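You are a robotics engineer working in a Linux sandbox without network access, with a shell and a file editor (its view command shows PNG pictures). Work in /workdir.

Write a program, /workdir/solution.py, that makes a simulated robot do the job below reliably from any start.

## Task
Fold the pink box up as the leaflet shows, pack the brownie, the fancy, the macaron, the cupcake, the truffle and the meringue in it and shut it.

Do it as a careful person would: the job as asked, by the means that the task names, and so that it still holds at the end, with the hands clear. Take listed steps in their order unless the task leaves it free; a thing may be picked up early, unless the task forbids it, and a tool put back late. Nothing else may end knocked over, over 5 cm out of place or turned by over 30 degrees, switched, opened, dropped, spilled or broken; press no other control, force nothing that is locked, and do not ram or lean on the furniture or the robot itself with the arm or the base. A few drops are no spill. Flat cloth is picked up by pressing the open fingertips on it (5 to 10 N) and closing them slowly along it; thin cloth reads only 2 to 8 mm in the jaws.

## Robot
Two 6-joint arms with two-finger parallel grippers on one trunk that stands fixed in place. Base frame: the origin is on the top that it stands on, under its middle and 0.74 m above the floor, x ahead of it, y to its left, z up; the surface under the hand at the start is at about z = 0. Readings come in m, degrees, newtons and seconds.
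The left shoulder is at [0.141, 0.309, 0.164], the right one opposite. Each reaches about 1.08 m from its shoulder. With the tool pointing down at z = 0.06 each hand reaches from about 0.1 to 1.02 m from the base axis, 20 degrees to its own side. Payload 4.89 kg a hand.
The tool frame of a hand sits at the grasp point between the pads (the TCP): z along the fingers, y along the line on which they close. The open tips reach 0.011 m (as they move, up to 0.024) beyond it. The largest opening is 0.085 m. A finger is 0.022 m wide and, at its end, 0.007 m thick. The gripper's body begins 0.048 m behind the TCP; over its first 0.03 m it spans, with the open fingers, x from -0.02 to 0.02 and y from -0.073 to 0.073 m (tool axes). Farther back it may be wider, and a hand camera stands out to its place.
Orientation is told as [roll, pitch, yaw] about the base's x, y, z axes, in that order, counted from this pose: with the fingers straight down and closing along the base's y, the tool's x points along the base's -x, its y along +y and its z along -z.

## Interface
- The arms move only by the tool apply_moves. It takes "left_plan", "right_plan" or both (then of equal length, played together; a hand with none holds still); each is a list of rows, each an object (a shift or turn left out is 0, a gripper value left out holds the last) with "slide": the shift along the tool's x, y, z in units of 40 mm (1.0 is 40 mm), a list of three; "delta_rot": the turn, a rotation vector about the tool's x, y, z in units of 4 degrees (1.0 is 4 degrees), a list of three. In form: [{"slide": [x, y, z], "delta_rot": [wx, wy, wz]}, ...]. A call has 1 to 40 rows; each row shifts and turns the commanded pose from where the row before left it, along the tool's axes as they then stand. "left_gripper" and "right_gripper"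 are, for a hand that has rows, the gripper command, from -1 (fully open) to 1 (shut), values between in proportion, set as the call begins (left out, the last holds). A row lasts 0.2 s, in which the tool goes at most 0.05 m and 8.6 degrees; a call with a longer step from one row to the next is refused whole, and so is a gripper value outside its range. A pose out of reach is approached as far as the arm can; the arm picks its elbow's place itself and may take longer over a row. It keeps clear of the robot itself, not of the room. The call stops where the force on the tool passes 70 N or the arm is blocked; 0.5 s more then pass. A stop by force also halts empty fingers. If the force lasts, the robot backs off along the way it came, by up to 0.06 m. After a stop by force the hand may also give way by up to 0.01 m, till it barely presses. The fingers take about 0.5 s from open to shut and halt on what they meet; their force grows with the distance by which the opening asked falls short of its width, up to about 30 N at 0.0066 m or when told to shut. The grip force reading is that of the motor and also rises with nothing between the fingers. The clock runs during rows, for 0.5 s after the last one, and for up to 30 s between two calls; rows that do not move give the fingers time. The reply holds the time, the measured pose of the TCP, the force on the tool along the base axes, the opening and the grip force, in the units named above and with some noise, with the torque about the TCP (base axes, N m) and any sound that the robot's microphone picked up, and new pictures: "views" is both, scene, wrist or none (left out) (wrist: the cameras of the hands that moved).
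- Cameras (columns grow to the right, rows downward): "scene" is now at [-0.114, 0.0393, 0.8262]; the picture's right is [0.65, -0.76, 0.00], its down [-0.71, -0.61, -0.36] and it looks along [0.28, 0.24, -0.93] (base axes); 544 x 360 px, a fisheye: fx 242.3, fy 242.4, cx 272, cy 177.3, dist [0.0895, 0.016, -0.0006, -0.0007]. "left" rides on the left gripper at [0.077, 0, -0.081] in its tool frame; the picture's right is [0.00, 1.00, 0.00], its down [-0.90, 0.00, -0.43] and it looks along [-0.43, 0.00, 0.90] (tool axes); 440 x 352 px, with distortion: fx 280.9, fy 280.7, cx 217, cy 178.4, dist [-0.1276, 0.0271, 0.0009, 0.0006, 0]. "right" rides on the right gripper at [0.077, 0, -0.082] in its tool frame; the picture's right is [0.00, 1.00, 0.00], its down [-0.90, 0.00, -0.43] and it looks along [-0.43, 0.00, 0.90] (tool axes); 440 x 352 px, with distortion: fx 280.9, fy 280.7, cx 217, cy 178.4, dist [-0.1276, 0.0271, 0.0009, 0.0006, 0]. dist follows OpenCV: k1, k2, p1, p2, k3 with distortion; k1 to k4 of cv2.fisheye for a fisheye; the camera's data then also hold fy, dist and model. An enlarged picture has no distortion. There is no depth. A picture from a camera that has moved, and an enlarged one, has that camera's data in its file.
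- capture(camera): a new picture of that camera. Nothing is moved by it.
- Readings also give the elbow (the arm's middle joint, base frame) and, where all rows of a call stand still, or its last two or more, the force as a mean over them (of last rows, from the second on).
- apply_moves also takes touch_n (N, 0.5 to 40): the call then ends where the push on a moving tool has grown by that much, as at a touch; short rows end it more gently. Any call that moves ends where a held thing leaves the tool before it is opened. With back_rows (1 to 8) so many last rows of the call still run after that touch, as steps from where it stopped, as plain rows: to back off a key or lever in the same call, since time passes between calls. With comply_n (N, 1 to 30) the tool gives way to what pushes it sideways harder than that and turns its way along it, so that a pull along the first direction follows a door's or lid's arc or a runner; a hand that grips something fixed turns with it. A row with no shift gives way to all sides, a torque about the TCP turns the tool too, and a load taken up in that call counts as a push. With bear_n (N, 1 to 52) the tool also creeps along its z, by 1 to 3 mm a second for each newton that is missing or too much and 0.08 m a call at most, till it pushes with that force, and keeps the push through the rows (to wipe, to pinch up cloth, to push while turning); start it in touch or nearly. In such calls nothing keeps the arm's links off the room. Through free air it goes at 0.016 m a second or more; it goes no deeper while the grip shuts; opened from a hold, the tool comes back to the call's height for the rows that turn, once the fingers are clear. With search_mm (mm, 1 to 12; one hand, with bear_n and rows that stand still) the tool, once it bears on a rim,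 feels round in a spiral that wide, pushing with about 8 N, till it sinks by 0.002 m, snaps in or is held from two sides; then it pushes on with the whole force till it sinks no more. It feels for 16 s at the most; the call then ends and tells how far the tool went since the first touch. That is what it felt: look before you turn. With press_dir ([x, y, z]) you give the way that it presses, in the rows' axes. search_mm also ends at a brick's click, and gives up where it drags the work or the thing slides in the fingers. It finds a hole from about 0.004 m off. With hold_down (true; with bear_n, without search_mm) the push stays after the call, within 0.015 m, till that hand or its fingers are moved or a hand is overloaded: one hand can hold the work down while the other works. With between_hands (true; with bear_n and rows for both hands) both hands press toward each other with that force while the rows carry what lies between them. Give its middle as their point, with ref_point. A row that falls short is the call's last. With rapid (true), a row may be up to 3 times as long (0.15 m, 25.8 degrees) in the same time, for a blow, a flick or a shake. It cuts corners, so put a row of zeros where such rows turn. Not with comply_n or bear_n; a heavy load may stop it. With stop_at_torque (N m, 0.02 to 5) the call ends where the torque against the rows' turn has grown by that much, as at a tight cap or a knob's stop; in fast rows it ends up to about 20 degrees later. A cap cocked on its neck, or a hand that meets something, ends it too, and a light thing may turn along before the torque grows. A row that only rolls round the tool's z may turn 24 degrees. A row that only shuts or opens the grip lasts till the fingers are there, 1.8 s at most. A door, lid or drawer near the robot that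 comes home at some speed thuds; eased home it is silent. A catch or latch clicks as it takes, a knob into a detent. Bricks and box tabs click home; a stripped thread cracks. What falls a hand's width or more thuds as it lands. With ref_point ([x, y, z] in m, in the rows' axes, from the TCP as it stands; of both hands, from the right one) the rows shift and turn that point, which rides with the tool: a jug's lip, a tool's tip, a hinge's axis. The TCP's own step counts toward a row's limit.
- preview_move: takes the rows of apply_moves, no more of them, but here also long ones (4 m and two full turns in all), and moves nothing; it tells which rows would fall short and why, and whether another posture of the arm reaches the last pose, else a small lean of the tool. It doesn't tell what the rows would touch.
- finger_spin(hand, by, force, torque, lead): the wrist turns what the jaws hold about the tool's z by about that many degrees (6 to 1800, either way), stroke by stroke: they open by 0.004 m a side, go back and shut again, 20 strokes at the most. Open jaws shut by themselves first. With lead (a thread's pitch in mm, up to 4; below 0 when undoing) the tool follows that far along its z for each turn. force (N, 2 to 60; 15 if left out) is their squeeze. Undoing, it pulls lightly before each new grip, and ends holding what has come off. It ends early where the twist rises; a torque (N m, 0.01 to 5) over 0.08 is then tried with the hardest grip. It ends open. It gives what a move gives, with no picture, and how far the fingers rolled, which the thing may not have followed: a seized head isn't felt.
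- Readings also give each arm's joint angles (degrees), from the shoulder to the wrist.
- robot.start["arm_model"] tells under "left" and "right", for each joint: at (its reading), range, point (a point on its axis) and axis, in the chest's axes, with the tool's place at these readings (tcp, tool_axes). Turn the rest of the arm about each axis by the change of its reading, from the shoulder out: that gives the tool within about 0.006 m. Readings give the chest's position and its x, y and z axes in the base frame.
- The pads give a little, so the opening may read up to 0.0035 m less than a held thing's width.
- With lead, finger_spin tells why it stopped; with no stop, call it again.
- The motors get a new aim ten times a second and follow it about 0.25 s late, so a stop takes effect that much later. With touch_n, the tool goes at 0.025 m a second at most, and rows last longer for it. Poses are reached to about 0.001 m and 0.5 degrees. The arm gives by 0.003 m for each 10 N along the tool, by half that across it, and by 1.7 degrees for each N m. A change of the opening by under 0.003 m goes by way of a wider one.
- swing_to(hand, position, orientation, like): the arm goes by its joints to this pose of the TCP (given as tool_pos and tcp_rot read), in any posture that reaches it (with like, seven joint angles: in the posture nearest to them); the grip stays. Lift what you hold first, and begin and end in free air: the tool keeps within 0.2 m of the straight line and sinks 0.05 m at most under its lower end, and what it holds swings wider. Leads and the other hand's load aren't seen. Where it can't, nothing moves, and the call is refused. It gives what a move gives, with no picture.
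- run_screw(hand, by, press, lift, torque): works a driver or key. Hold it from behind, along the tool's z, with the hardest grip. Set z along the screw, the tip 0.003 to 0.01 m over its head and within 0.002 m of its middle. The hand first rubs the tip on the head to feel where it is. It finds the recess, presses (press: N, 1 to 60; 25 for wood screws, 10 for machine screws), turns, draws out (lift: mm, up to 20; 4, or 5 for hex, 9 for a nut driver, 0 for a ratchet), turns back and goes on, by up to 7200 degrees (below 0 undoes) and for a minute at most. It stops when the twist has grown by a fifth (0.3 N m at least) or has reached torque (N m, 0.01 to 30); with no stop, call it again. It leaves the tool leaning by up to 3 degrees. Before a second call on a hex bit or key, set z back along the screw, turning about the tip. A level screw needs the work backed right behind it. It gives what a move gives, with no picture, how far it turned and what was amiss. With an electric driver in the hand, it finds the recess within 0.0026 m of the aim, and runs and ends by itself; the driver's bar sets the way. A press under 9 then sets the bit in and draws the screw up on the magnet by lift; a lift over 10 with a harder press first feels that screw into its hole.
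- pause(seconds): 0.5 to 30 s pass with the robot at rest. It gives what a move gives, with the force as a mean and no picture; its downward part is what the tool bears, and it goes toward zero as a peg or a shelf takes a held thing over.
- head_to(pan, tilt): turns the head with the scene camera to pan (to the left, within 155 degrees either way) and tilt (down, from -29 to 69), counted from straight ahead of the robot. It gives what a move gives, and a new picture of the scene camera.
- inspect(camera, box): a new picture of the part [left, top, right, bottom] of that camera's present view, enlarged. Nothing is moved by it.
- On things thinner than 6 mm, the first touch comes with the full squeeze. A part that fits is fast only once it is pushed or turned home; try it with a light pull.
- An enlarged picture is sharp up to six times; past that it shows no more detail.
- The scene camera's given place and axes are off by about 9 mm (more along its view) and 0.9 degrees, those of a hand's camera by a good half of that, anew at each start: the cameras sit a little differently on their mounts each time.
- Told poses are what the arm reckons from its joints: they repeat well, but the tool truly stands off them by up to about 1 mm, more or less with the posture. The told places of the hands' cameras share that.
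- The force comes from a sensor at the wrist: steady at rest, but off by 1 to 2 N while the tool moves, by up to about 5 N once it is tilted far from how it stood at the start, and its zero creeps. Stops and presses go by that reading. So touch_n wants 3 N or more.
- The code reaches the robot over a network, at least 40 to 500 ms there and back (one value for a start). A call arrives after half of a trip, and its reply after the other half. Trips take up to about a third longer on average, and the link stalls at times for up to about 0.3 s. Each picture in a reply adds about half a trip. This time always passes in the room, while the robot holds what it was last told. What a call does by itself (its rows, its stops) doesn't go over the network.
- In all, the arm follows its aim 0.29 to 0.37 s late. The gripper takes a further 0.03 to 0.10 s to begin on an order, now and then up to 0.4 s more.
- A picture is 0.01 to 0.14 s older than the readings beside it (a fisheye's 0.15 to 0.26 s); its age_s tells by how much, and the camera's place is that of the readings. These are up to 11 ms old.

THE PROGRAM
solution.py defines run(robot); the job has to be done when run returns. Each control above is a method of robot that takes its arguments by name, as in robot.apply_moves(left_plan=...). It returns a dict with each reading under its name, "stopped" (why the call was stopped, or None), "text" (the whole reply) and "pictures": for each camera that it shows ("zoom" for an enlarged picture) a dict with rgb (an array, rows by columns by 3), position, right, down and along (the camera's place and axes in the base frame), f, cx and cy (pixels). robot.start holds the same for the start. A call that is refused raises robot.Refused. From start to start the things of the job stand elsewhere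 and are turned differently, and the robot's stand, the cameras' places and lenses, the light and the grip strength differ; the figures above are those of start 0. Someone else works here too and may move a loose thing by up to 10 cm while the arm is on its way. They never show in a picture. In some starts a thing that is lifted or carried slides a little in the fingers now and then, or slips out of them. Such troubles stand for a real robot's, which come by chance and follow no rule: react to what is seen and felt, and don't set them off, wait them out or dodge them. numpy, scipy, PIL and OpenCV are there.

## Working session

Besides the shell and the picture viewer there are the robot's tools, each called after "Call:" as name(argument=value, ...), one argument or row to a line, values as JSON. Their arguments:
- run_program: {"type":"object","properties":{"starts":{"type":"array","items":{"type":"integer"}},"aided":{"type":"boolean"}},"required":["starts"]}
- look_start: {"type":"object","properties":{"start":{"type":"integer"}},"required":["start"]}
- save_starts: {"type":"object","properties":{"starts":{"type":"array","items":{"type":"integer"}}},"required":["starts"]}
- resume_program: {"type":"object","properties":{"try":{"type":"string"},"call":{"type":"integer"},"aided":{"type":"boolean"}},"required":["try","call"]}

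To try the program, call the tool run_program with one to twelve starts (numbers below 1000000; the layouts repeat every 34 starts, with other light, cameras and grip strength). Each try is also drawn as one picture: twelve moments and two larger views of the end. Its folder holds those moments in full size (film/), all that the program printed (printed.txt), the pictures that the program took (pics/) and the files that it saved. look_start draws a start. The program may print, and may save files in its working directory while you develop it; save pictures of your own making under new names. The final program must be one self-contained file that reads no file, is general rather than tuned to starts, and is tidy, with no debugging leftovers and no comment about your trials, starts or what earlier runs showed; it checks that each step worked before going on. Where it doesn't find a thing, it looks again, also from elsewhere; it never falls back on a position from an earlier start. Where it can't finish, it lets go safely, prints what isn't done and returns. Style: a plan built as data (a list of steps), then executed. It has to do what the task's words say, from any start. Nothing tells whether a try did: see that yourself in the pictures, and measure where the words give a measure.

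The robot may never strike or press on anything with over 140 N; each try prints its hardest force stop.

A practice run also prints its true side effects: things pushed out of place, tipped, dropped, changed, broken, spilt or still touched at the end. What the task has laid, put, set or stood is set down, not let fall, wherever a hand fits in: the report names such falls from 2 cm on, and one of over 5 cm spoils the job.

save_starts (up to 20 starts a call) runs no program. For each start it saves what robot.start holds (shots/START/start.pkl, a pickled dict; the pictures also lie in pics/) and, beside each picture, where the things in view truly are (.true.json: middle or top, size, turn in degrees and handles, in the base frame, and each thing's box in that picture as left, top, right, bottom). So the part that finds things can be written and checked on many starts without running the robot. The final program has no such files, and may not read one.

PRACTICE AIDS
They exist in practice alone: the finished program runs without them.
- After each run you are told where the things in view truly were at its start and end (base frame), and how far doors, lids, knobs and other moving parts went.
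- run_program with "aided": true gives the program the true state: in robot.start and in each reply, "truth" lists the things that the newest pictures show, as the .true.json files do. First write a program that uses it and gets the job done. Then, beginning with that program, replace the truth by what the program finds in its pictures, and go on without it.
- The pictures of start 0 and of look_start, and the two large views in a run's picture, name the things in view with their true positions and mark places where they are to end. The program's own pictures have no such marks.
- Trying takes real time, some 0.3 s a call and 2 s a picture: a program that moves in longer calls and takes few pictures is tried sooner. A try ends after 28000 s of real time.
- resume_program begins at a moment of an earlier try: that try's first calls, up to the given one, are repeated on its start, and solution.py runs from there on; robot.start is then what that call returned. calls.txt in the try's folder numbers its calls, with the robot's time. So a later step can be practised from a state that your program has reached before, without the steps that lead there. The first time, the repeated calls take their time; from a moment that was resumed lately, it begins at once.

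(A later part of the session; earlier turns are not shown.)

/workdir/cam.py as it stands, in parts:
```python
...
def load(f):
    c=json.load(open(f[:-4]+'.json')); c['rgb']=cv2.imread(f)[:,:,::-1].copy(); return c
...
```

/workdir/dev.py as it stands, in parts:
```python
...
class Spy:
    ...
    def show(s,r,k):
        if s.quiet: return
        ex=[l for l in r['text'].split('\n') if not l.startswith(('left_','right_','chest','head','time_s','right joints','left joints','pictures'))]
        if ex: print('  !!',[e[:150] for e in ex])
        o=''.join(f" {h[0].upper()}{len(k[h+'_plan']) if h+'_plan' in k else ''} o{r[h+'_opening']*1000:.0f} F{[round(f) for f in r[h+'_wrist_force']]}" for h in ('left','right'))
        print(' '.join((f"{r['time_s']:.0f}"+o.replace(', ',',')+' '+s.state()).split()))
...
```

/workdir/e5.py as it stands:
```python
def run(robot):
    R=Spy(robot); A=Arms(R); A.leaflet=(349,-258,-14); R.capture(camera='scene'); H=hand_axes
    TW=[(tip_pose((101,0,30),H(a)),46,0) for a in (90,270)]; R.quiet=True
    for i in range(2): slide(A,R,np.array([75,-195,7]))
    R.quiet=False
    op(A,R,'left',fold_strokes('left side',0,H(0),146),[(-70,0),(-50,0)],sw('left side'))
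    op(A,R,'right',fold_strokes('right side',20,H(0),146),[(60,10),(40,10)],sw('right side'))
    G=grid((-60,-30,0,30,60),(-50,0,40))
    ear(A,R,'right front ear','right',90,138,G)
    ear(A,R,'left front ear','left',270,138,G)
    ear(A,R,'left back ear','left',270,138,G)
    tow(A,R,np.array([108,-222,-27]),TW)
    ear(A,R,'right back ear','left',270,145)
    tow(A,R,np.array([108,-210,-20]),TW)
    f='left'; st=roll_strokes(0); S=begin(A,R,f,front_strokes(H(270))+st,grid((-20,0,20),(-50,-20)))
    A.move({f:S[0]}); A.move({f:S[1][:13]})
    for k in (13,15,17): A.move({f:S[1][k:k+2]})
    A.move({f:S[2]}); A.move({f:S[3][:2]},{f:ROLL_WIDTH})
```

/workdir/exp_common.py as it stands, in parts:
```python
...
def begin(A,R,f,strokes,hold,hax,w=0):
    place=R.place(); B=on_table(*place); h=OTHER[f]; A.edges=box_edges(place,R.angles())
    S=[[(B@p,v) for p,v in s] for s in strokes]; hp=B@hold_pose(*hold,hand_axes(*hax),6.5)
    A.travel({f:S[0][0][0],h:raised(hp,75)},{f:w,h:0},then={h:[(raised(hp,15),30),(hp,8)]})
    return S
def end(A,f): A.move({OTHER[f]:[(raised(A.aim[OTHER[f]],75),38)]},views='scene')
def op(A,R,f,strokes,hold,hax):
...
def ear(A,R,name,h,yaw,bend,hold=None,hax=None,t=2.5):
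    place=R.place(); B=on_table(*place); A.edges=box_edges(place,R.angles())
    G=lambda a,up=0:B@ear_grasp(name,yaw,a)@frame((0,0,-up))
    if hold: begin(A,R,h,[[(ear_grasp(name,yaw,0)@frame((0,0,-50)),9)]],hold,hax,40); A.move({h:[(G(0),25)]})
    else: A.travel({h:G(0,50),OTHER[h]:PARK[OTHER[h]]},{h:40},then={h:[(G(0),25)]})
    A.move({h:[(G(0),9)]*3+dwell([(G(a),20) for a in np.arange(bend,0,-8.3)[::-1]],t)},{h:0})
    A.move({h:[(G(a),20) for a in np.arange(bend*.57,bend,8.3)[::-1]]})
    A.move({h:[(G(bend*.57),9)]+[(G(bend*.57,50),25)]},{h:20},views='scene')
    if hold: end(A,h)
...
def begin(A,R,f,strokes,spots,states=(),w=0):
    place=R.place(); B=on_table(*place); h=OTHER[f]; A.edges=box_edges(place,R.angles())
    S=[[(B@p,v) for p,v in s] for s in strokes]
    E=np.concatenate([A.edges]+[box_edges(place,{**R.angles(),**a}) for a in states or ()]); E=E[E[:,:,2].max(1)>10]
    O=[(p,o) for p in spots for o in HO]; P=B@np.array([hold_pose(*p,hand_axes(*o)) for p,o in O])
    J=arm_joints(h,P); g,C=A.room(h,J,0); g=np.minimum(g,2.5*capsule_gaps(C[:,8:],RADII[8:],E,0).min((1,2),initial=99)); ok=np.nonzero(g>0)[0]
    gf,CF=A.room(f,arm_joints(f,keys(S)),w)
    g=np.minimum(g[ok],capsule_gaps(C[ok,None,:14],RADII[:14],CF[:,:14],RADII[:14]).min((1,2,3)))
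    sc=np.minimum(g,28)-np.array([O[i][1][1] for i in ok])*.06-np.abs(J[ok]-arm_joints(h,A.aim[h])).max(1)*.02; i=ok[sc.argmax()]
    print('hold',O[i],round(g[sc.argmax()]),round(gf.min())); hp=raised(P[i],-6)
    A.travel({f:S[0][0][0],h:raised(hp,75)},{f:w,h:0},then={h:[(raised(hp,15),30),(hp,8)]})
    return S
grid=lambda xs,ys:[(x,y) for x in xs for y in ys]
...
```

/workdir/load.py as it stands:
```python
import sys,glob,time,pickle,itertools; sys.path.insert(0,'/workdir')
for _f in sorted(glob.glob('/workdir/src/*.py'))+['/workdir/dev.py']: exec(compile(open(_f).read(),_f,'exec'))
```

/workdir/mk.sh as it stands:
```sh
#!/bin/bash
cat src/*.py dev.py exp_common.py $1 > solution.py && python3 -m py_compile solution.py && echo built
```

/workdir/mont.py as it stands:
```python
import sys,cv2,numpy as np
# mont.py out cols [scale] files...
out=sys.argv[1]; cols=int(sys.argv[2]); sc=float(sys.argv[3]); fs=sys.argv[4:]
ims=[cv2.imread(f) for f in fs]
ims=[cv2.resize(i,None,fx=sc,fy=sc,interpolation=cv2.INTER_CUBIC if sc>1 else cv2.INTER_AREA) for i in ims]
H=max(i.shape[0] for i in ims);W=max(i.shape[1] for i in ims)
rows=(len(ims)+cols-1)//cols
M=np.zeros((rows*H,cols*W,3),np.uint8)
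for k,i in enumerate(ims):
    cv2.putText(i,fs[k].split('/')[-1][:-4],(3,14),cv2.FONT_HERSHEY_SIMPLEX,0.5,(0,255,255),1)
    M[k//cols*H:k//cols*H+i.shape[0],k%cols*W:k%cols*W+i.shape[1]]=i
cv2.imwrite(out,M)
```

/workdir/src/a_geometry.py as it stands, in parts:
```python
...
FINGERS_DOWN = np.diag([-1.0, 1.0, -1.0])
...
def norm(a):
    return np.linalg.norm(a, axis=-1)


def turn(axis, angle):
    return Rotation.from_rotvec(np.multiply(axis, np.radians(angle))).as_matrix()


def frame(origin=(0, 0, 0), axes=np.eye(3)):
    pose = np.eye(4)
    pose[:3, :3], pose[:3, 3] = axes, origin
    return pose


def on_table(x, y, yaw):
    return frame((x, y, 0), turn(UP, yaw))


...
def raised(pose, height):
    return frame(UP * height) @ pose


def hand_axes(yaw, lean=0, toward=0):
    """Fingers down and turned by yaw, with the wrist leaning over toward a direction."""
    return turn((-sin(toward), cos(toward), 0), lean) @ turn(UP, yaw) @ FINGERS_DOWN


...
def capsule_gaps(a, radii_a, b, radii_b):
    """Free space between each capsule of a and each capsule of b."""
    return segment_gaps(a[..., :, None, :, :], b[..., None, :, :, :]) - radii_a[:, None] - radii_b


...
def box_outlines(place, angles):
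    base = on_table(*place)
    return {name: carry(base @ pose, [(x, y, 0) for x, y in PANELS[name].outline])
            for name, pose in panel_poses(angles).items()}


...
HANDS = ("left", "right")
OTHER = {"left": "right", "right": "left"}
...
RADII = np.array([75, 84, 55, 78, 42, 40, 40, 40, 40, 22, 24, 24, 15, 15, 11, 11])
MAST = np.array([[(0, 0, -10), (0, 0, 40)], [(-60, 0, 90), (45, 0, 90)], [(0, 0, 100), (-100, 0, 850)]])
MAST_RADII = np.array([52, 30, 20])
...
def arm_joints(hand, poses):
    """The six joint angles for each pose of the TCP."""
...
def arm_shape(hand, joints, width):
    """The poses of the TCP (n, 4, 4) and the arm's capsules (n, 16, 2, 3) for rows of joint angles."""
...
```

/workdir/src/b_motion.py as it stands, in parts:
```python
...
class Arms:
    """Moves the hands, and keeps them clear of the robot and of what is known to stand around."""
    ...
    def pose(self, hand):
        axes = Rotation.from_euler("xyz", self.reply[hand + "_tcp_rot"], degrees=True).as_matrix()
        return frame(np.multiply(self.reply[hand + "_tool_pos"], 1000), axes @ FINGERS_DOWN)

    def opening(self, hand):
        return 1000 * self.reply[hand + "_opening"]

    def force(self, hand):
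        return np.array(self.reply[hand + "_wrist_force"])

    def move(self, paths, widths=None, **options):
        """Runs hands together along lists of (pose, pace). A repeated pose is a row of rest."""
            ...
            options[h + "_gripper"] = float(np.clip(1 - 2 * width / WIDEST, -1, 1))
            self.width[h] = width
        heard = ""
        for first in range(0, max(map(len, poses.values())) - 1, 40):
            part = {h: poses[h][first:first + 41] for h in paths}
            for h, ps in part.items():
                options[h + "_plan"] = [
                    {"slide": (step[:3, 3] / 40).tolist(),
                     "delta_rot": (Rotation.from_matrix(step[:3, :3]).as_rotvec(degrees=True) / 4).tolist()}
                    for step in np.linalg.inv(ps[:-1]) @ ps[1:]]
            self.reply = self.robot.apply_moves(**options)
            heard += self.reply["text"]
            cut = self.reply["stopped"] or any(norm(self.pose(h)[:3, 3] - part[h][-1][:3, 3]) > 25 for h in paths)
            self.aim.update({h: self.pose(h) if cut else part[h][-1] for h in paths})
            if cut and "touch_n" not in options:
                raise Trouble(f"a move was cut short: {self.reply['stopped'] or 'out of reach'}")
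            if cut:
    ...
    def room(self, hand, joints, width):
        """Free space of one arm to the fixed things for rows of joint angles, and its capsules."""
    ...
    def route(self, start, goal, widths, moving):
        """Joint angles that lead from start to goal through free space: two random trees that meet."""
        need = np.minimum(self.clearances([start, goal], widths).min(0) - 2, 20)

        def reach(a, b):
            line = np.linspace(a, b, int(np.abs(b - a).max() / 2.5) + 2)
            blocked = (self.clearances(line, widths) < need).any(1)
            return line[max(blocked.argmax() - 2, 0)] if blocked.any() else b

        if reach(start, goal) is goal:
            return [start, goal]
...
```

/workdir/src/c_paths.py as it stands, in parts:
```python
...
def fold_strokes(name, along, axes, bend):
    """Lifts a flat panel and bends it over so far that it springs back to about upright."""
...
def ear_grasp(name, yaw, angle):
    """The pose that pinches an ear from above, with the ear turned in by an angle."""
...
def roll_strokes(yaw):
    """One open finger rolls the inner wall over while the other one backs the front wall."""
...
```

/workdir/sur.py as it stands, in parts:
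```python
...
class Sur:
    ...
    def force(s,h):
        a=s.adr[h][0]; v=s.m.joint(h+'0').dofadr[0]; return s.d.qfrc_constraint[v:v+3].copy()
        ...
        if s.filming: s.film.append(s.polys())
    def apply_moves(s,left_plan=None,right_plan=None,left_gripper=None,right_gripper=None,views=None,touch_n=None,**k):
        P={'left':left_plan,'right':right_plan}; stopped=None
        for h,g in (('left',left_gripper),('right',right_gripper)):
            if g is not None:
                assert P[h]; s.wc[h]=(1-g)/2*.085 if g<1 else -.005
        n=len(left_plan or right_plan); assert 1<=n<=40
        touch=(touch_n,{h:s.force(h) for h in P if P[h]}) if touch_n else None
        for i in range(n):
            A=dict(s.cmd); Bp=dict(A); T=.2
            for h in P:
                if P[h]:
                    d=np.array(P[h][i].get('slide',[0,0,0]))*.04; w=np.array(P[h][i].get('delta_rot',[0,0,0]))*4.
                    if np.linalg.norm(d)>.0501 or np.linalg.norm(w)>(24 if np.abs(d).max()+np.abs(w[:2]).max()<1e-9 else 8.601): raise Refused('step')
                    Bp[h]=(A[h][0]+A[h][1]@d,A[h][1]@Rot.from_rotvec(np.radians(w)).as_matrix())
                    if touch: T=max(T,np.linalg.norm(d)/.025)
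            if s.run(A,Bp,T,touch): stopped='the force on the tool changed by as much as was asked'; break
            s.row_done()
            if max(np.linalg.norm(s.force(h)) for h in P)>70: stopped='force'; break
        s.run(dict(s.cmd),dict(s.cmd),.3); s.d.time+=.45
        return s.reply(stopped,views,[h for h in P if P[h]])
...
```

```bash
cd /workdir && cat > tmp/fitp.py <<'E'
import sys; sys.path.insert(0,'/workdir')
from load import *; import re,collections
D=pickle.load(open(glob.glob('runs/030_start3/**/prev.pkl',recursive=True)[0],'rb'))
tab=collections.defaultdict(list)
for J,t in D:
  for k,h in enumerate(HANDS):
    m=re.search(h+r' hand would fall short:[^(]*\(row (\d+): ([^;]*);',t)
    r,why=(int(m[1]),m[2][19:]) if m else (31,'ok')
    js=[(J[r]+J[r-1])/2] if m else J[8::3]
    c=[]
    for j in js:
        C,CO=arm_shape(h,j[6*k:6*k+6],0)[1][0],arm_shape(OTHER[h],J[0][6-6*k:12-6*k],0)[1][0]
        G=capsule_gaps(C,RADII,CO,RADII); G[8:,8:]=999
        if 'body' not in why: c+=[(G.min(),'arm',tuple(sorted(map(int,np.unravel_index(G.argmin(),G.shape)))))]
        if 'other' not in why:
            o=capsule_gaps(C[5:],RADII[5:],C[:5],RADII[:5]); o[:3,4]=999; i=np.unravel_index(o.argmin(),o.shape); c.append((o.min(),'own',(int(i[0]+5),int(i[1]))))
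            o=capsule_gaps(C[2:],RADII[2:],MAST,MAST_RADII); i=np.unravel_index(o.argmin(),o.shape); c.append((o.min(),'mast',(int(i[0]+2),int(i[1]))))
    g=min(c)
    if m or g[0]<15: tab[(g[1],g[2],why)].append(round(g[0]))
for k in sorted(tab): v=tab[k]; print(k,len(v),np.percentile(v,[0,50,100]))
E
python3 tmp/fitp.py
```

```text
('arm', (0, 10), 'the other arm') 1 [-9. -9. -9.]
('arm', (0, 11), 'the other arm') 1 [-21. -21. -21.]
('arm', (5, 6), 'the other arm') 1 [56. 56. 56.]
('arm', (5, 13), 'the other arm') 1 [147. 147. 147.]
('arm', (6, 6), 'ok') 18 [-30.   0.  15.]
('arm', (6, 6), 'the other arm') 10 [-11.  38.  96.]
('arm', (6, 7), 'ok') 27 [-50.   4.  15.]
('arm', (6, 7), 'the other arm') 8 [-47.   2.  59.]
('arm', (6, 8), 'ok') 5 [-61. -24.  15.]
('arm', (6, 8), 'the other arm') 2 [29.  46.5 64. ]
('arm', (6, 10), 'ok') 4 [-26.   1.  12.]
('arm', (6, 10), 'the other arm') 4 [19. 44. 68.]
('arm', (6, 11), 'ok') 2 [-28.  -8.  12.]
('arm', (6, 11), 'the other arm') 1 [99. 99. 99.]
('arm', (6, 13), 'the other arm') 1 [15. 15. 15.]
('arm', (7, 7), 'ok') 1 [3. 3. 3.]
('arm', (7, 7), 'the other arm') 1 [-70. -70. -70.]
('arm', (7, 8), 'ok') 4 [-56.  -38.5 -24. ]
('arm', (7, 8), 'the other arm') 2 [-45. -44. -43.]
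('arm', (7, 10), 'ok') 16 [-64.   3.  14.]
('arm', (7, 10), 'the other arm') 24 [-45.   24.5  97. ]
('arm', (7, 11), 'the other arm') 5 [ 31.  81. 100.]
('arm', (7, 12), 'ok') 1 [-34. -34. -34.]
('arm', (7, 13), 'ok') 4 [-15.   9.  15.]
('arm', (7, 13), 'the other arm') 2 [46.  57.5 69. ]
('mast', (6, 2), 'ok') 29 [-22. -13.  15.]
('mast', (6, 2), "the robot's body") 14 [-24. -21.  -3.]
('mast', (7, 2), 'ok') 6 [-21. -14.  -4.]
('mast', (7, 2), "the robot's body") 1 [-24. -24. -24.]
('mast', (8, 2), "the robot's body") 1 [-18. -18. -18.]
('mast', (10, 1), 'ok') 2 [-13.   -2.5   8. ]
('mast', (10, 2), 'ok') 3 [-21. -20.  -1.]
('mast', (10, 2), "the robot's body") 2 [-9.  -7.5 -6. ]
('mast', (11, 1), 'ok') 1 [-21. -21. -21.]
('mast', (11, 2), 'ok') 9 [-22.  -8.  15.]
('mast', (11, 2), "the robot's body") 7 [-24. -20. -11.]
('mast', (12, 1), 'ok') 4 [-18. -15.   6.]
('mast', (12, 2), 'ok') 4 [-20.    3.5  12. ]
('mast', (12, 2), "the robot's body") 3 [-10.  -8.  -4.]
('mast', (13, 1), 'ok') 1 [-20. -20. -20.]
('mast', (13, 1), "the robot's body") 2 [-11.   -8.5  -6. ]
('mast', (13, 2), 'ok') 4 [-19.   -9.5  10. ]
('mast', (13, 2), "the robot's body") 1 [-8. -8. -8.]
('mast', (14, 1), 'ok') 1 [9. 9. 9.]
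('own', (11, 1), 'ok') 3 [-5. -5.  6.]
('own', (11, 1), "the robot's body") 1 [-8. -8. -8.]
('own', (12, 1), 'ok') 2 [-17.   -2.5  12. ]
('own', (12, 1), "the robot's body") 2 [-7.  -1.5  4. ]
('own', (13, 1), 'ok') 3 [-21.  10.  10.]
('own', (13, 1), "the robot's body") 2 [-4. -3. -2.]
```

```bash
cd /workdir && cat > tmp/fitp.py <<'E'
import sys; sys.path.insert(0,'/workdir')
from load import *; import re,collections
D=pickle.load(open(glob.glob('runs/030_start3/**/prev.pkl',recursive=True)[0],'rb'))
OK=[];F=[]
for J,t in D:
    m=sorted((int(a),b,h) for h,a,b in re.findall(r'(\w+) hand would fall short:[^(]*\(row (\d+): ([^;]*);',t))
    r,why,h=m[0] if m else (31,'ok','')
    G=capsule_gaps(arm_shape('left',J[:,:6],0)[1],RADII,arm_shape('right',J[:,6:],0)[1],RADII)
    if not m: OK.append(G.min(0))
    elif 'other' in why: F.append((r,h,G[r],G[r-1],t))
M=np.min(OK,0); print(M.round().astype(int)[:14,:14])
for r,h,G,G0,t in F[:40]:
    E=G-M; i=np.unravel_index(E.argmin(),E.shape); print(r,h[0],tuple(map(int,i)),round(G[i]),round(E[i]),re.search('short by ([^;]*)',t)[1][:22],end=' | ')
E
python3 tmp/fitp.py
```

```text
[[690 528 576 648 401 382 274 279 304 364 323 310 343 345]
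 [571 419 466 566 354 302 198 204 224 279 257 256 268 264]
 [451 363 368 369 261 174 130 128 174 261 225 178 272 262]
 [418 340 328 327 228 141 103  99 153 259 218 198 270 262]
 [167 176 213 338  67  68  33  26  70 108  92  76 107  85]
 [114 110 146 246 -12 -19 -20 -20 -14  11  -3 -11  24  -5]
 [ 10  17  54 206 -28 -29 -28 -27 -25   0 -26 -25  18 -15]
 [ 18  24  51 196 -27 -28 -28 -26 -27 -11 -26 -27   8 -14]
 [ 31  -2  40 242 -25 -26 -26 -27 -46 -56 -63 -45 -49 -45]
 [ 49  -6  36 327  19  17  41   3 -39 -35 -44 -40 -37 -36]
 [ 29  24  62 322   9 -20   6 -26 -57 -38 -40 -48 -38 -27]
 [ 36  16  65 283  12  14 -17 -27 -61 -46 -46 -35 -37 -38]
 [ 60  36  81 367  14  16  58   9 -25 -36 -24 -33 -22 -27]
 [ 36 -26  14 324  45  47  41  -5 -48 -37 -34 -25 -29 -30]]
23 l (0, 0) 690 0 0.004 m and 1.0 degree | 21 r (0, 0) 690 0 0.003 m and 4.0 degree | 29 l (0, 12) 341 -2 0.004 m and 2.0 degree | 24 l (0, 0) 690 0 0.003 m and 0.0 degree | 22 l (0, 0) 690 0 0.004 m and 2.0 degree | 12 r (11, 5) 12 -2 0.003 m and 0.0 degree | 13 l (0, 0) 690 0 0.005 m and 4.0 degree | 21 l (0, 0) 690 0 0.004 m and 1.0 degree | 24 l (0, 0) 690 0 0.004 m and 2.0 degree | 29 l (0, 0) 690 0 0.004 m and 1.0 degree | 30 l (10, 1) -19 -43 0.007 m and 1.0 degree | 20 l (0, 0) 690 0 0.005 m and 2.0 degree | 29 l (0, 0) 690 0 0.004 m and 1.0 degree | 15 l (0, 0) 690 0 0.004 m and 1.0 degree | 21 l (0, 0) 690 0 0.004 m and 0.0 degree | 27 l (0, 0) 690 0 0.003 m and 1.0 degree | 23 l (0, 0) 690 0 0.004 m and 3.0 degree | 13 l (0, 0) 690 0 0.008 m and 2.0 degree | 22 r (0, 0) 690 0 0.004 m and 3.0 degree | 17 l (0, 0) 690 0 0.005 m and 0.0 degree | 22 l (0, 0) 690 0 0.003 m and 0.0 degree | 17 r (0, 0) 690 0 0.003 m and 1.0 degree | 30 l (11, 0) -23 -59 0.004 m and 1.0 degree | 13 r (0, 0) 690 0 0.01 m and 6.0 degrees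 | 15 l (0, 0) 690 0 0.004 m and 3.0 degree | 23 l (0, 0) 690 0 0.003 m and 0.0 degree | 20 l (0, 0) 690 0 0.004 m and 0.0 degree | 23 l (0, 0) 690 0 0.003 m and 3.0 degree | 18 l (0, 0) 690 0 0.004 m and 2.0 degree | 28 l (8, 8) -55 -8 0.004 m and 1.0 degree | 29 l (11, 2) 16 -48 0.003 m and 1.0 degree | 19 l (0, 0) 690 0 0.003 m and 2.0 degree | 20 l (0, 0) 690 0 0.006 m and 2.0 degree | 21 l (0, 0) 690 0 0.003 m and 0.0 degree | 25 l (0, 0) 690 0 0.007 m and 3.0 degree | 16 l (0, 0) 690 0 0.003 m and 1.0 degree | 25 r (0, 0) 690 0 0.003 m and 1.0 degree | 19 l (0, 0) 690 0 0.005 m and 1.0 degree | 21 l (8, 11) -53 -8 0.006 m and 3.0 degree | 20 l (0, 0) 690 0 0.005 m and 1.0 degree | 
```

```bash
cd /workdir && cat > tmp/fitp.py <<'E'
import sys; sys.path.insert(0,'/workdir')
from load import *; import re,collections
from scipy.optimize import minimize
D=pickle.load(open(glob.glob('runs/030_start3/**/prev.pkl',recursive=True)[0],'rb'))
OK=[];F=[]
for J,t in D:
    m=sorted((int(a),b,h) for h,a,b in re.findall(r'(\w+) hand would fall short:[^(]*\(row (\d+): ([^;]*);',t))
    r,why,h=m[0] if m else (31,'ok','')
    if not m: OK+=[J[31],J[24]]
    elif 'other' in why: F.append(J[r]); OK.append(J[r-3])
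J=np.array(F+OK); y=np.arange(len(J))<len(F); C=[arm_shape(h,J[:,6*k:6*k+6],0)[1] for k,h in enumerate(HANDS)]
def K(c,p):
    side=(c[:,5,1]-c[:,5,0])/140; link=(c[:,6,1]-c[:,6,0])/120; w2=c[:,6,0]+10*link
    return np.stack([w2+p[0]*link+p[1]*side,w2+p[2]*link+p[3]*side],1)[:,None]
def gap(p):
    k=[K(c,p) for c in C]; r=np.array([p[4]])
    return np.minimum.reduce([capsule_gaps(k[i],r,C[1-i][:,4:],RADII[4:]).min((1,2)) for i in (0,1)]+[capsule_gaps(k[0],r,k[1],r*0+40).min((1,2))])
def loss(p):
    g=gap(p); return np.log1p(np.maximum(0,np.where(y,g,-g)+1)).sum()
for p0 in ([0,-140,0,0,40],[-50,0,50,0,40],[-20,0,0,-50,50]):
    r=minimize(loss,p0,method='Powell',options={'xtol':.5,'ftol':.01}); g=gap(r.x); print(r.x,r.fun,np.percentile(g[y],[0,25,50,75,90,100]),np.sort(g[~y])[:12])
E
python3 tmp/fitp.py
```

```text
[ -71.9 -157.1 -227.7    1.4   40.7] 266.770470557774 [ -3.3  85.5 115.1 167.5 217.9 224.9] [ 0.9  1.2  2.4  4.5  6.9  7.2  7.6  8.6  9.  10.7 12.7 13. ]
[-3.2e+01 -8.0e+01 -2.8e+15  1.1e+00  4.4e+01] 253.2059838900577 [ 35.6  61.9  75.  107.6 139.4 145. ] [-0.9  1.1  3.1  4.   4.8  5.5  6.1  6.4  6.5  6.9  7.1  9.4]
[-7.7e+09  9.2e-01 -3.0e+01 -5.6e+01  4.8e+01] 255.19074132259556 [ 33.3  53.8  72.6  94.3 122.8 131.6] [-20.8 -15.8  -7.7  -5.6   1.1   1.1   3.8   4.2   5.7   5.8   7.3   7.3]
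```

```bash
cd /workdir; python3 - <<'E'
s=open('exp_common.py').read()
s=s.replace("""    g=np.minimum(g[ok],capsule_gaps(C[ok,None,:14],RADII[:14],CF[:,:14],RADII[:14]).min((1,2,3)))
""","""    g=np.minimum(g[ok],capsule_gaps(C[ok,None,:14],RADII[:14],CF[:,:14],RADII[:14]).min((1,2,3)))
    gu,CU=A.room(h,arm_joints(h,raised(P[ok],65)),0); CE=A.room(f,arm_joints(f,np.array([S[0][0][0],S[-1][-1][0]])),w)[1]
    g=np.minimum.reduce([g,gu,capsule_gaps(CU[:,None,:14],RADII[:14],CE[:,:14],RADII[:14]).min((1,2,3)),capsule_gaps((CU+C[ok])[:,None,:14]/2,RADII[:14],CE[:,:14],RADII[:14]).min((1,2,3))])
""")
s=s.replace("begin(A,R,h,[[(ear_grasp(name,yaw,0)@frame((0,0,-50)),9)]],hold,hax,40)","begin(A,R,h,[[(ear_grasp(name,yaw,a)@frame((0,0,-u)),9) for a,u in ((0,35),(0,0),(45,0),(90,0),(bend,0),(bend*.57,35))]],hold,hax,40)").replace("G(bend*.57,50)","G(bend*.57,35)")
s=s.replace("h:raised(hp,75)},{f:w,h:0},then={h:[(raised(hp,15),30),(hp,8)]})\n    return S\ngrid","h:raised(hp,71)},{f:w,h:0},then={h:[(raised(hp,15),30),(hp,8)]})\n    return S\ngrid").replace("raised(A.aim[OTHER[f]],75)","raised(A.aim[OTHER[f]],71)")
open('exp_common.py','w').write(s)
s=open('e5.py').read().replace("[75,-195,7]","[74,-183,9]")
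open('e5.py','w').write(s)
s=open('src/b_motion.py').read().replace(".min(0) - 2, 20)",".min(0) - 2, 25)")
open('src/b_motion.py','w').write(s)
E
cat > tmp/fake.py <<'E'
"""kinematic-only robot to dry-run plans"""
import sys; sys.path.insert(0,'/workdir')
from load import *
exec(open('/workdir/exp_common.py').read())
class Fake:
    class Refused(Exception): pass
    def __init__(s,place,angles={}):
        s.P={'left':frame((400,500,320),FINGERS_DOWN),'right':frame((470,40,290),FINGERS_DOWN)}; s.t=0; s.pl=np.array(place,float); s.an=dict(angles); s.start=s.rep(); s.gap=999
    def rep(s):
        r={'text':'','stopped':None,'time_s':s.t}
        for h,p in s.P.items(): r.update({h+'_tool_pos':p[:3,3]/1000,h+'_tcp_rot':Rotation.from_matrix(p[:3,:3]@FINGERS_DOWN).as_euler('xyz',degrees=True),h+'_opening':0,h+'_wrist_force':[0,0,0]})
        return r
    def apply_moves(s,**k):
        n=len(k.get('left_plan') or k['right_plan']); s.t+=n*.2+.75
        for i in range(n):
            for h in HANDS:
                if h+'_plan' in k: r=k[h+'_plan'][i]; s.P[h]=s.P[h]@frame(np.multiply(r['slide'],40),turn(r['delta_rot'],4))
            s.gap=min(s.gap,capsule_gaps(*[v for h in HANDS for v in (arm_shape(h,arm_joints(h,s.P[h]),10)[1],RADII)]).min())
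        return s.rep()
    def pause(s,seconds): s.t+=seconds; return s.rep()
    def place(s): return s.pl
    def angles(s): return s.an
E
cat > tmp/chk.py <<'E'
from fake import *
G=grid((-60,-30,0,30,60),(-50,0,40))
for pl in ((78,-186,9),(72,-186,9),(78,-186,12)):
    R=Fake(pl,{'left side':81,'right side':81}); A=Arms(R); A.leaflet=(280,-180,0); print(pl)
    for n,h,y in (('right front ear','right',90),('left front ear','left',270),('left back ear','left',270)):
        t=time.time(); ear(A,R,n,h,y,138,G); print('  gap',round(R.gap),round(time.time()-t,1)); R.gap=999
E
cd tmp && python3 chk.py
```

```text
(78, -186, 9)
hold ((60, 40), (180, 15, 30)) 42 20
  gap 42 1.7
hold ((-60, -50), (0, 30, 120)) 37 30
  gap 23 0.7
hold ((-60, 40), (0, 30, 150)) 17 45
  gap 17 0.7
(72, -186, 9)
hold ((60, 40), (180, 15, 30)) 42 20
  gap 42 1.6
hold ((-60, -50), (0, 30, 120)) 37 28
  gap 23 0.7
hold ((-60, -50), (0, 30, 150)) 17 44
  gap 23 0.6
(78, -186, 12)
hold ((60, 40), (180, 15, 30)) 42 24
  gap 42 1.8
hold ((-60, -50), (0, 30, 120)) 37 27
  gap 23 0.7
hold ((-30, 0), (0, 30, 150)) 20 49
  gap 17 0.6
```

```bash
cd /workdir && sed -i "s/ear(A,R,'left back ear','left',270,138,G)/ear(A,R,'left back ear','left',270,145)/; s/\[74,-183,9\]/[74,-185,9]/" e5.py && sed -i "s/^        if s.quiet: return/        if s.quiet and not r['stopped']: return/" dev.py && ./mk.sh e5.py
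```

```text
built
```

Call:
run_program(
  starts=[3],
  aided=true,
)

```text
start 3: the program ran to its end; ended at 163 s after 51 calls; force stops 0; side effects: cake box is still touched; picture: runs/031_start3/film.png
truly, at the start (base frame, m): pink box middle [0.152, -0.25, 0.001], turned 178.0 degrees; brownie middle [0.348, 0.095, 0.011], turned -62.0 degrees; pink box inside top [0.152, -0.251, 0.002], turned 178.0 degrees; fancy middle [0.019, 0.157, 0.012], turned -146.0 degrees; macaron middle [0.381, 0.004, 0.012], turned 34.0 degrees; cupcake middle [0.42, 0.401, 0.018], turned -161.0 degrees; meringue middle [0.462, 0.159, 0.016], turned -152.0 degrees; leaflet middle [0.443, -0.281, 0.133], turned -104.0 degrees; plug middle [0.25, 0.34, 0.014], turned -168.0 degrees; pink box left front ear middle [0.283, -0.149, 0.001], turned to -0.0 degrees (shut 90.0, open 0.0); pink box left side middle [0.279, -0.255, 0.001], turned to 0.0 degrees (shut 90.0, open 0.0)
truly, at the end (base frame, m): pink box middle [0.105, -0.216, 0.001], turned 159.0 degrees; pink box inside top [0.104, -0.217, 0.002], turned 159.0 degrees; fancy middle [0.019, 0.157, 0.012], turned -146.0 degrees; macaron middle [0.381, 0.004, 0.012], turned 34.0 degrees; cupcake middle [0.42, 0.401, 0.018], turned -161.0 degrees; truffle middle [0.148, 0.302, 0.013], turned -97.0 degrees; meringue middle [0.462, 0.159, 0.016], turned -152.0 degrees; pink box right side middle [0.004, -0.178, 0.026], turned to 75.5 degrees (shut 90.0, open 0.0); pink box inner wall middle [0.152, -0.092, 0.063], turned to 6.9 degrees (shut 90.0, open 0.0); pink box right back ear middle [-0.002, -0.268, 0.032], turned to 70.9 degrees (shut 90.0, open 0.0); pink box wall top middle [0.146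, -0.105, 0.04], turned to 6.3 degrees (shut 90.0, open 0.0); pink box back wall middle [0.068, -0.315, 0.001], turned to 0.0 degrees (shut 90.0, open 0.0); pink box right front ear middle [0.06, -0.109, 0.033], turned to 76.5 degrees (shut 90.0, open 0.0); pink box front wall middle [0.139, -0.124, 0.02], turned to 45.0 degrees (shut 90.0, open 0.0); pink box left back ear middle [0.151, -0.324, 0.033], turned to 74.3 degrees (shut 90.0, open 0.0); pink box left side middle [0.205, -0.254, 0.026], turned to 75.7 degrees (shut 90.0, open 0.0)
truly, parts that move: pink box left front ear turns from 90 (shut) to 0 (open) degrees: -0 at the start, -8.3 to 137.6 on the way, 78.5 at the end; pink box left side turns from 90 (shut) to 0 (open) degrees: 0 at the start, 0 to 141.8 on the way, 75.7 at the end; pink box front wall turns from 90 (shut) to 0 (open) degrees: 0 at the start, 0 to 95.3 on the way, 45 at the end; pink box wall top turns from 90 (shut) to 0 (open) degrees: -0 at the start, -0 to 17.8 on the way, 6.3 at the end; pink box inner wall turns from 90 (shut) to 0 (open) degrees: -0 at the start, -0 to 17.6 on the way, 6.9 at the end; pink box left back ear turns from 90 (shut) to 0 (open) degrees: -0 at the start, -0.5 to 135.9 on the way, 74.3 at the end; pink box back wall turns from 90 (shut) to 0 (open) degrees: -0.1 at the start, -0.3 to 0.1 on the way, 0 at the end; pink box right front ear turns from 90 (shut) to 0 (open) degrees: 0 at the start, -7.9 to 137.3 on the way, 76.5 at the end
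8 o0 F[1,-2,13] B[ 79. -188. 8.] t0 ls=81
79 L2 o40 F[0,-1,-1] R o0 F[1,-1,13] B[ 79. -188. 8.] t0 ls=81
87 L32 o2 F[1,0,-1] R o0 F[1,-2,13] B[ 79. -188. 8.] t0 lfe=138 ls=86
89 L8 o2 F[1,-1,-2] R o0 F[0,-2,13] B[ 79. -188. 8.] t0 lfe=78 ls=86
91 L3 o20 F[0,-1,-1] R o0 F[0,-2,12] B[ 79. -188. 8.] t0 ls=81 rfe=76
92 L o20 F[0,-1,-1] R2 o0 F[0,0,0] B[ 79. -188. 8.] t0 rs=81 ls=81 rfe=76
98 L26 o40 F[0,-1,-1] R26 o0 F[0,0,0] B[ 79. -188. 8.] t0 ls=81 rs=81 rfe=76
106 L33 o2 F[0,-1,0] R o0 F[0,0,0] B[ 92. -174. -1.] t0 lbe=136 ls=87 rs=81 rfe=76
108 L8 o2 F[0,-1,-1] R o0 F[0,0,0] B[ 92. -173. 0.] t0 lbe=74 ls=86 rs=81 rfe=76
110 L3 o20 F[0,-1,-1] R o0 F[0,0,0] B[ 92. -173. 0.] t0 lbe=74 ls=82 rs=81 rfe=76
drag left 19 [ 193.  -173.    54.2]
113 L12 o46 F[0,-1,0] R o0 F[0,0,0] B[ 92. -173. 0.] t0 ls=82 lbe=74 rfe=76 rs=81
117 L13 o2 F[0,-1,-1] R o0 F[0,0,0] B[ 108. -222. -27.] t0 ls=90 lbe=74 rfe=76 rs=81
119 L4 o46 F[-1,-1,0] R o0 F[0,0,0] B[ 108. -222. -27.] t0 ls=82 lbe=74 rfe=76 rs=81
121 L9 o40 F[0,-1,0] R9 o0 F[1,0,0] B[ 108. -222. -27.] t0 rbe=-10 rs=81 lbe=74 rfe=76 ls=82
129 L33 o2 F[0,-2,0] R o0 F[0,0,0] B[ 98. -198. -15.] t0 rbe=133 rs=87 rfe=76 lbe=74 ls=81
131 L8 o2 F[0,-1,-1] R o0 F[0,0,0] B[ 99. -197. -15.] t0 rbe=71 rs=86 lbe=74 rfe=76 ls=81
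133 L3 o20 F[0,-1,-1] R o0 F[0,0,0] B[ 99. -197. -15.] t0 rs=82 rfe=76
drag left 19 [ 196.6 -223.1   54.2]
136 L11 o46 F[0,-1,0] R o0 F[0,0,0] B[ 99. -197. -15.] t0 rfe=76 rs=82
139 L9 o2 F[-1,1,3] R o0 F[0,0,0] B[ 108. -210. -20.] t0 rfe=76 rs=81
141 L4 o46 F[0,-1,0] R o0 F[0,0,0] B[ 108. -210. -20.] t0 ls=82 lbe=74 rfe=76 rbe=71 rs=81
hold ((-20, -20), (45, 30, 180)) 7 49
145 L15 o0 F[-1,-1,-1] R15 o0 F[0,-3,8] B[ 108. -210. -20.] t0 rs=81 rbe=71 rfe=76 lbe=74 ls=82
150 L24 o0 F[-1,-1,0] R o0 F[-1,-2,8] B[ 105. -216. -21.] t0 iw=5 rs=81 rbe=71 rfe=76 lbe=74 ls=82
154 L15 o0 F[1,1,-1] R o0 F[-1,-2,8] B[ 105. -216. -21.] t0 iw=18 wt=18 rs=78 rbe=71 fw=52 rfe=79 lbe=74 ls=78
155 L2 o0 F[0,1,1] R o0 F[-1,-2,8] B[ 105. -216. -21.] t0 iw=15 wt=15 rs=76 rbe=71 fw=68 rfe=83 lbe=74 ls=77
156 L2 o0 F[0,0,0] R o0 F[-1,-2,8] B[ 105. -216. -21.] t0 iw=13 wt=13 rs=76 fw=84 rbe=71 rfe=88 lbe=74 ls=76
158 L2 o0 F[1,1,0] R o0 F[0,-2,8] B[ 105. -216. -21.] t0 iw=15 wt=16 rs=76 fw=95 rbe=71 rfe=111 lbe=74 ls=76
159 L4 o0 F[0,-2,0] R o0 F[0,-2,8] B[ 105. -216. -21.] t0 rs=76 iw=7 rbe=71 rfe=76 wt=6 fw=45 lbe=74 ls=76
163 L15 o32 F[0,-1,0] R o0 F[-1,-2,8] B[ 105. -216. -21.] t0 rs=76 iw=7 rbe=71 wt=6 rfe=76 fw=45 lbe=74 ls=76
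```

```bash
cd /workdir; head -24 runs/031_start3/printed.txt | cut -c1-120 | sed 's/ t0//'; cat > e4.py <<'E'
def run(robot):
    R=Spy(robot); A=Arms(R); A.leaflet=(349,-258,-14); R.capture(camera='scene')
    B=on_table(*R.place()); f='left'
    def go(path,w=None,**k): A.move({f:[(B@p,v) for p,v in path]},None if w is None else {f:w},**k)
    st=roll_strokes(0)
    go(st[0][2:6])
    for s in st[0][6:]+st[1]:
        go([s])
        if norm(A.force(f))>25: break
    R.capture(camera='left')
E
./mk.sh e4.py
```

```text
drag right 19 [ 283.6 -148.5   21.8]
drag right 20 [193.6 -74.4  21.8]
hold ((-70, 0), (90, 30, 150)) 28 91
17 L19 o0 F[0,-1,0] R19 o0 F[0,-3,13] B[ 77. -188. 9.]
23 L24 o0 F[0,-1,1] R o0 F[-4,-2,12] B[ 75. -188. 9.] ls=14
27 L17 o0 F[3,0,5] R o0 F[-4,-2,12] B[ 75. -188. 9.] ls=140 lfe=-4
31 L o0 F[3,0,4] R o0 F[-4,-2,12] B[ 75. -188. 9.] ls=142 lfe=-8
33 L4 o0 F[-1,-1,-1] R o0 F[-4,-1,12] B[ 75. -188. 9.] ls=81
34 L o0 F[1,-1,0] R2 o0 F[0,0,0] B[ 76. -188. 9.] ls=81
hold ((60, 10), (45, 0, 0)) 31 19
38 L16 o0 F[-1,4,13] R16 o0 F[0,0,0] B[ 76. -188. 9.] ls=81
44 L o0 F[4,-1,12] R24 o0 F[0,0,0] B[ 80. -189. 9.] ls=81 rs=14
48 L o0 F[4,-1,12] R17 o0 F[-3,0,3] B[ 80. -189. 9.] rs=141 ls=81 rfe=-5 rbe=-22
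52 L o0 F[3,-1,11] R o0 F[-3,0,3] B[ 80. -189. 9.] rs=142 ls=81 rfe=-8 rbe=-23
53 L o0 F[4,0,11] R4 o0 F[1,0,-1] B[ 80. -189. 9.] ls=81 rs=81
55 L2 o0 F[0,-1,1] R o0 F[0,0,0] B[ 79. -188. 9.]
hold ((60, -50), (0, 15, 30)) 28 22
59 L15 o0 F[-1,1,9] R15 o40 F[0,0,0] B[ 79. -188. 9.]
61 L o0 F[0,1,9] R2 o40 F[0,0,0] B[ 79. -188. 9.]
68 L o0 F[1,0,8] R32 o2 F[0,0,-1] B[ 80. -189. 9.] rfe=137
70 L o0 F[1,0,8] R8 o2 F[0,-1,0] B[ 80. -189. 8.] rfe=78
72 L o0 F[0,1,8] R3 o20 F[0,0,0] B[ 80. -189. 8.] ls=81
73 L2 o0 F[1,-2,-1] R o20 F[1,0,0] B[ 79. -188. 8.] ls=81
hold ((-60, -50), (0, 30, 120)) 37 32
built
```

Call:
resume_program(
  try="runs/031_start3",
  call=51,
  aided=true,
)

```text
start 3: the program ran to its end; ended at 172 s after 9 calls; force stops 0; side effects: cake box is still touched; cake box roll is still touched; cake box inner is still touched; picture: runs/032_start3/film.png
truly, at the start (base frame, m): pink box middle [0.152, -0.25, 0.001], turned 178.0 degrees; brownie middle [0.348, 0.095, 0.011], turned -62.0 degrees; pink box inside top [0.152, -0.251, 0.002], turned 178.0 degrees; fancy middle [0.019, 0.157, 0.012], turned -146.0 degrees; macaron middle [0.381, 0.004, 0.012], turned 34.0 degrees; cupcake middle [0.42, 0.401, 0.018], turned -161.0 degrees; meringue middle [0.462, 0.159, 0.016], turned -152.0 degrees; leaflet middle [0.443, -0.281, 0.133], turned -104.0 degrees; plug middle [0.25, 0.34, 0.014], turned -168.0 degrees; pink box left front ear middle [0.283, -0.149, 0.001], turned to -0.0 degrees (shut 90.0, open 0.0); pink box left side middle [0.279, -0.255, 0.001], turned to 0.0 degrees (shut 90.0, open 0.0)
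truly, at the end (base frame, m): pink box middle [0.104, -0.217, 0.001], turned 158.0 degrees; pink box inside top [0.104, -0.218, 0.002], turned 158.0 degrees; fancy middle [0.019, 0.157, 0.012], turned -146.0 degrees; truffle middle [0.148, 0.302, 0.013], turned -97.0 degrees; pink box wall top middle [0.12, -0.176, 0.042], turned to -1.8 degrees (shut 90.0, open 0.0); pink box inner wall middle [0.116, -0.187, 0.067], turned to -15.5 degrees (shut 90.0, open 0.0); pink box front wall middle [0.127, -0.159, 0.021], turned to 131.6 degrees (shut 90.0, open 0.0); pink box right side middle [-0.001, -0.175, 0.024], turned to 60.9 degrees (shut 90.0, open 0.0); pink box right back ear middle [-0.012, -0.264, 0.036], turned to 70.9 degrees (shut 90.0, open 0.0); pink box back wall middle [0.066, -0.315, 0.001], turned to 0.2 degrees (shut 90.0, open 0.0); pink box right front ear middle [0.024, -0.132, 0.028], turned to 161.6 degrees (shut 90.0, open 0.0); pink box left front ear middle [0.221, -0.209, 0.028], turned to 161.6 degrees (shut 90.0, open 0.0); pink box left side middle [0.21, -0.258, 0.024], turned to 60.9 degrees (shut 90.0, open 0.0); pink box left back ear middle [0.157, -0.328, 0.036], turned to 74.3 degrees (shut 90.0, open 0.0); pink box lid middle [0.028, -0.41, 0.001], turned to -0.1 degrees (shut 90.0, open 0.0); pink box right lid wing middle [-0.083, -0.37, 0.001], turned to 0.1 degrees (shut 90.0, open 0.0)
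truly, parts that move: pink box left front ear turns from 90 (shut) to 0 (open) degrees: -0 at the start, -8.3 to 162.2 on the way, 161.6 at the end; pink box left side turns from 90 (shut) to 0 (open) degrees: 0 at the start, 0 to 141.8 on the way, 60.9 at the end; pink box front wall turns from 90 (shut) to 0 (open) degrees: 0 at the start, 0 to 131.6 on the way, 131.6 at the end; pink box wall top turns from 90 (shut) to 0 (open) degrees: -0 at the start, -1.8 to 20 on the way, -1.8 at the end; pink box inner wall turns from 90 (shut) to 0 (open) degrees: -0 at the start, -15.8 to 18.4 on the way, -15.5 at the end; pink box left back ear turns from 90 (shut) to 0 (open) degrees: -0 at the start, -8.3 to 135.9 on the way, 74.3 at the end; pink box back wall turns from 90 (shut) to 0 (open) degrees: -0.1 at the start, -0.3 to 0.2 on the way, 0.2 at the end; pink box right front ear turns from 90 (shut) to 0 (open) degrees: 0 at the start, -7.9 to 162.9 on the way, 161.6 at the end
166 L11 o32 F[2,0,0] R o0 F[-1,-1,8] B[ 105. -216. -21.] t0 iw=14 wt=14 fw=94 rs=74 rfe=105 lbe=74 ls=74
167 L1 o32 F[0,0,2] R o0 F[-1,-1,8] B[ 105. -216. -21.] t0 iw=18 wt=20 fw=97 rs=74 rfe=114 lbe=74 ls=74
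168 L1 o32 F[0,0,3] R o0 F[-1,-1,8] B[ 105. -216. -21.] t0 wt=20 iw=18 fw=102 rs=73 rfe=128 lbe=74 ls=73
169 L1 o32 F[0,1,4] R o0 F[0,-2,8] B[ 105. -216. -21.] t0 wt=16 iw=14 fw=110 rs=69 rfe=137 lbe=74 ls=69
170 L2 o33 F[1,3,12] R o0 F[-2,-6,7] B[ 105. -215. -21.] t0 wt=11 iw=5 fw=117 rs=68 rfe=148 lbe=74 ls=68
171 L2 o34 F[2,2,5] R o0 F[-2,-2,8] B[ 105. -215. -21.] t0 wt=1 iw=-8 fw=126 rs=62 rfe=156 ls=62 lbe=74
172 L2 o28 F[6,20,30] R o0 F[-1,-11,8] B[ 104. -217. -21.] t0 wt=-1 iw=-16 fw=131 rs=62 rfe=163 ls=62 lbe=74
```

```bash
cd /workdir && ls runs/031_start3/film; python3 mont.py tmp/m.png 2 1 runs/031_start3/film/0[23]*.png; python3 -c "
import cv2; print(cv2.imread('tmp/m.png').shape)"
```

```text
00_0s.png
01_13s.png
02_31s.png
03_52s.png
04_61s.png
05_73s.png
06_87s.png
07_98s.png
08_110s.png
09_129s.png
10_141s.png
11_163s.png
(400, 1280, 3)
```

View /workdir/tmp/m.png

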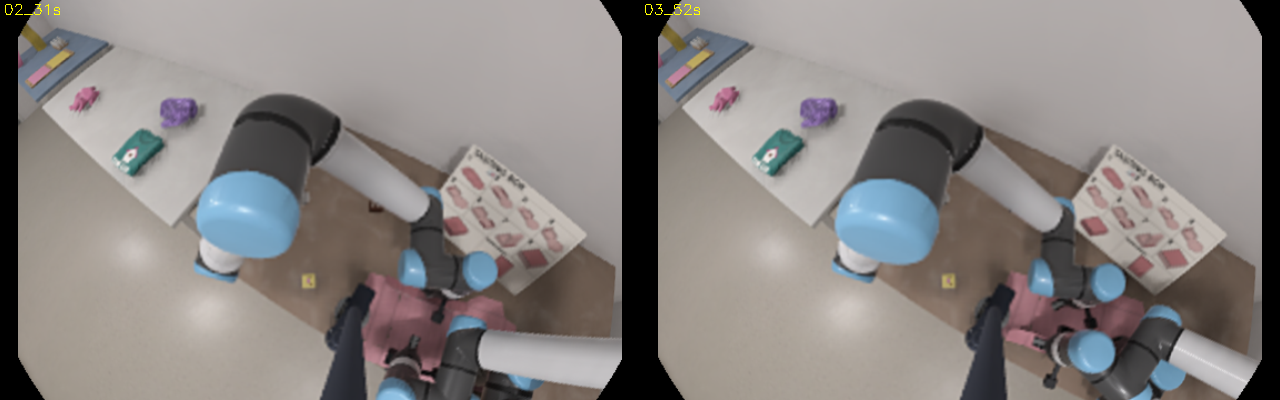

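```bash
cd /workdir && cat > tmp/chk.py <<'E'
from fake import *
for pl,e in (((80,-199,7),-31),((80,-189,9),-23),((81,-189,5),0)):
    o=box_outlines(pl,{'right side':142 if e else 137,'right back ear':e})['right back ear']; print(o, norm(o[:,:2]-[60,-420]))
    p=on_table(*pl)@fold_strokes('right side',20,hand_axes(0),146)[1][-1][0]
    C=arm_shape('right',arm_joints('right',p),0)[1][0]; print(capsule_gaps(C,RADII,np.stack([o,np.roll(o,1,0)],1),0).min(1))
E
cd tmp; python3 chk.py; grep -h "rs=1[34]" ../runs/021*/printed.txt
```

```text
[[  29.6 -284.1   32.5]
 [  21.2 -319.4   48.6]
 [   9.  -337.3   49.9]
 [ -21.1 -341.    26.2]
 [  -8.7 -288.8    2.3]] [139.3 107.8  97.2 113.2 148.1]
[ 23.2  46.1  89.8 477.1 205.3 199.5 206.5 179.6 123.1  94.4 123.  155.6 114.7  74.1  92.   84.1]
[[  32.6 -275.8   32.5]
 [  28.9 -313.4   44.7]
 [  18.9 -332.7   44.1]
 [ -11.1 -337.4   20.4]
 [  -5.6 -281.8    2.3]] [146.8 111.1  96.5 109.  152.9]
[ 23.6  55.2 101.9 485.9 207.5 203.4 213.4 179.7 123.1  94.4 123.  155.6 114.7  74.1  92.   84.1]
[[  24.7 -272.5   35.9]
 [  28.2 -312.1   35.9]
 [  22.2 -331.7   28.8]
 [  -5.9 -334.1    2.5]
 [ -11.  -275.6    2.5]] [151.6 112.5  96.1 108.2 160.9]
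[ 27.3  69.6 116.  500.4 216.6 211.7 217.8 176.3 120.   91.4 120.8 152.2 113.1  71.2  91.7  83.8]
38 L o0 F[4,1,12] R24 o0 F[0,0,0] B[ 81. -189. 5.] t0 ls=69 rs=13
42 L o0 F[4,1,12] R17 o0 F[-2,1,1] B[ 81. -189. 5.] t0 rs=137 ls=69
```

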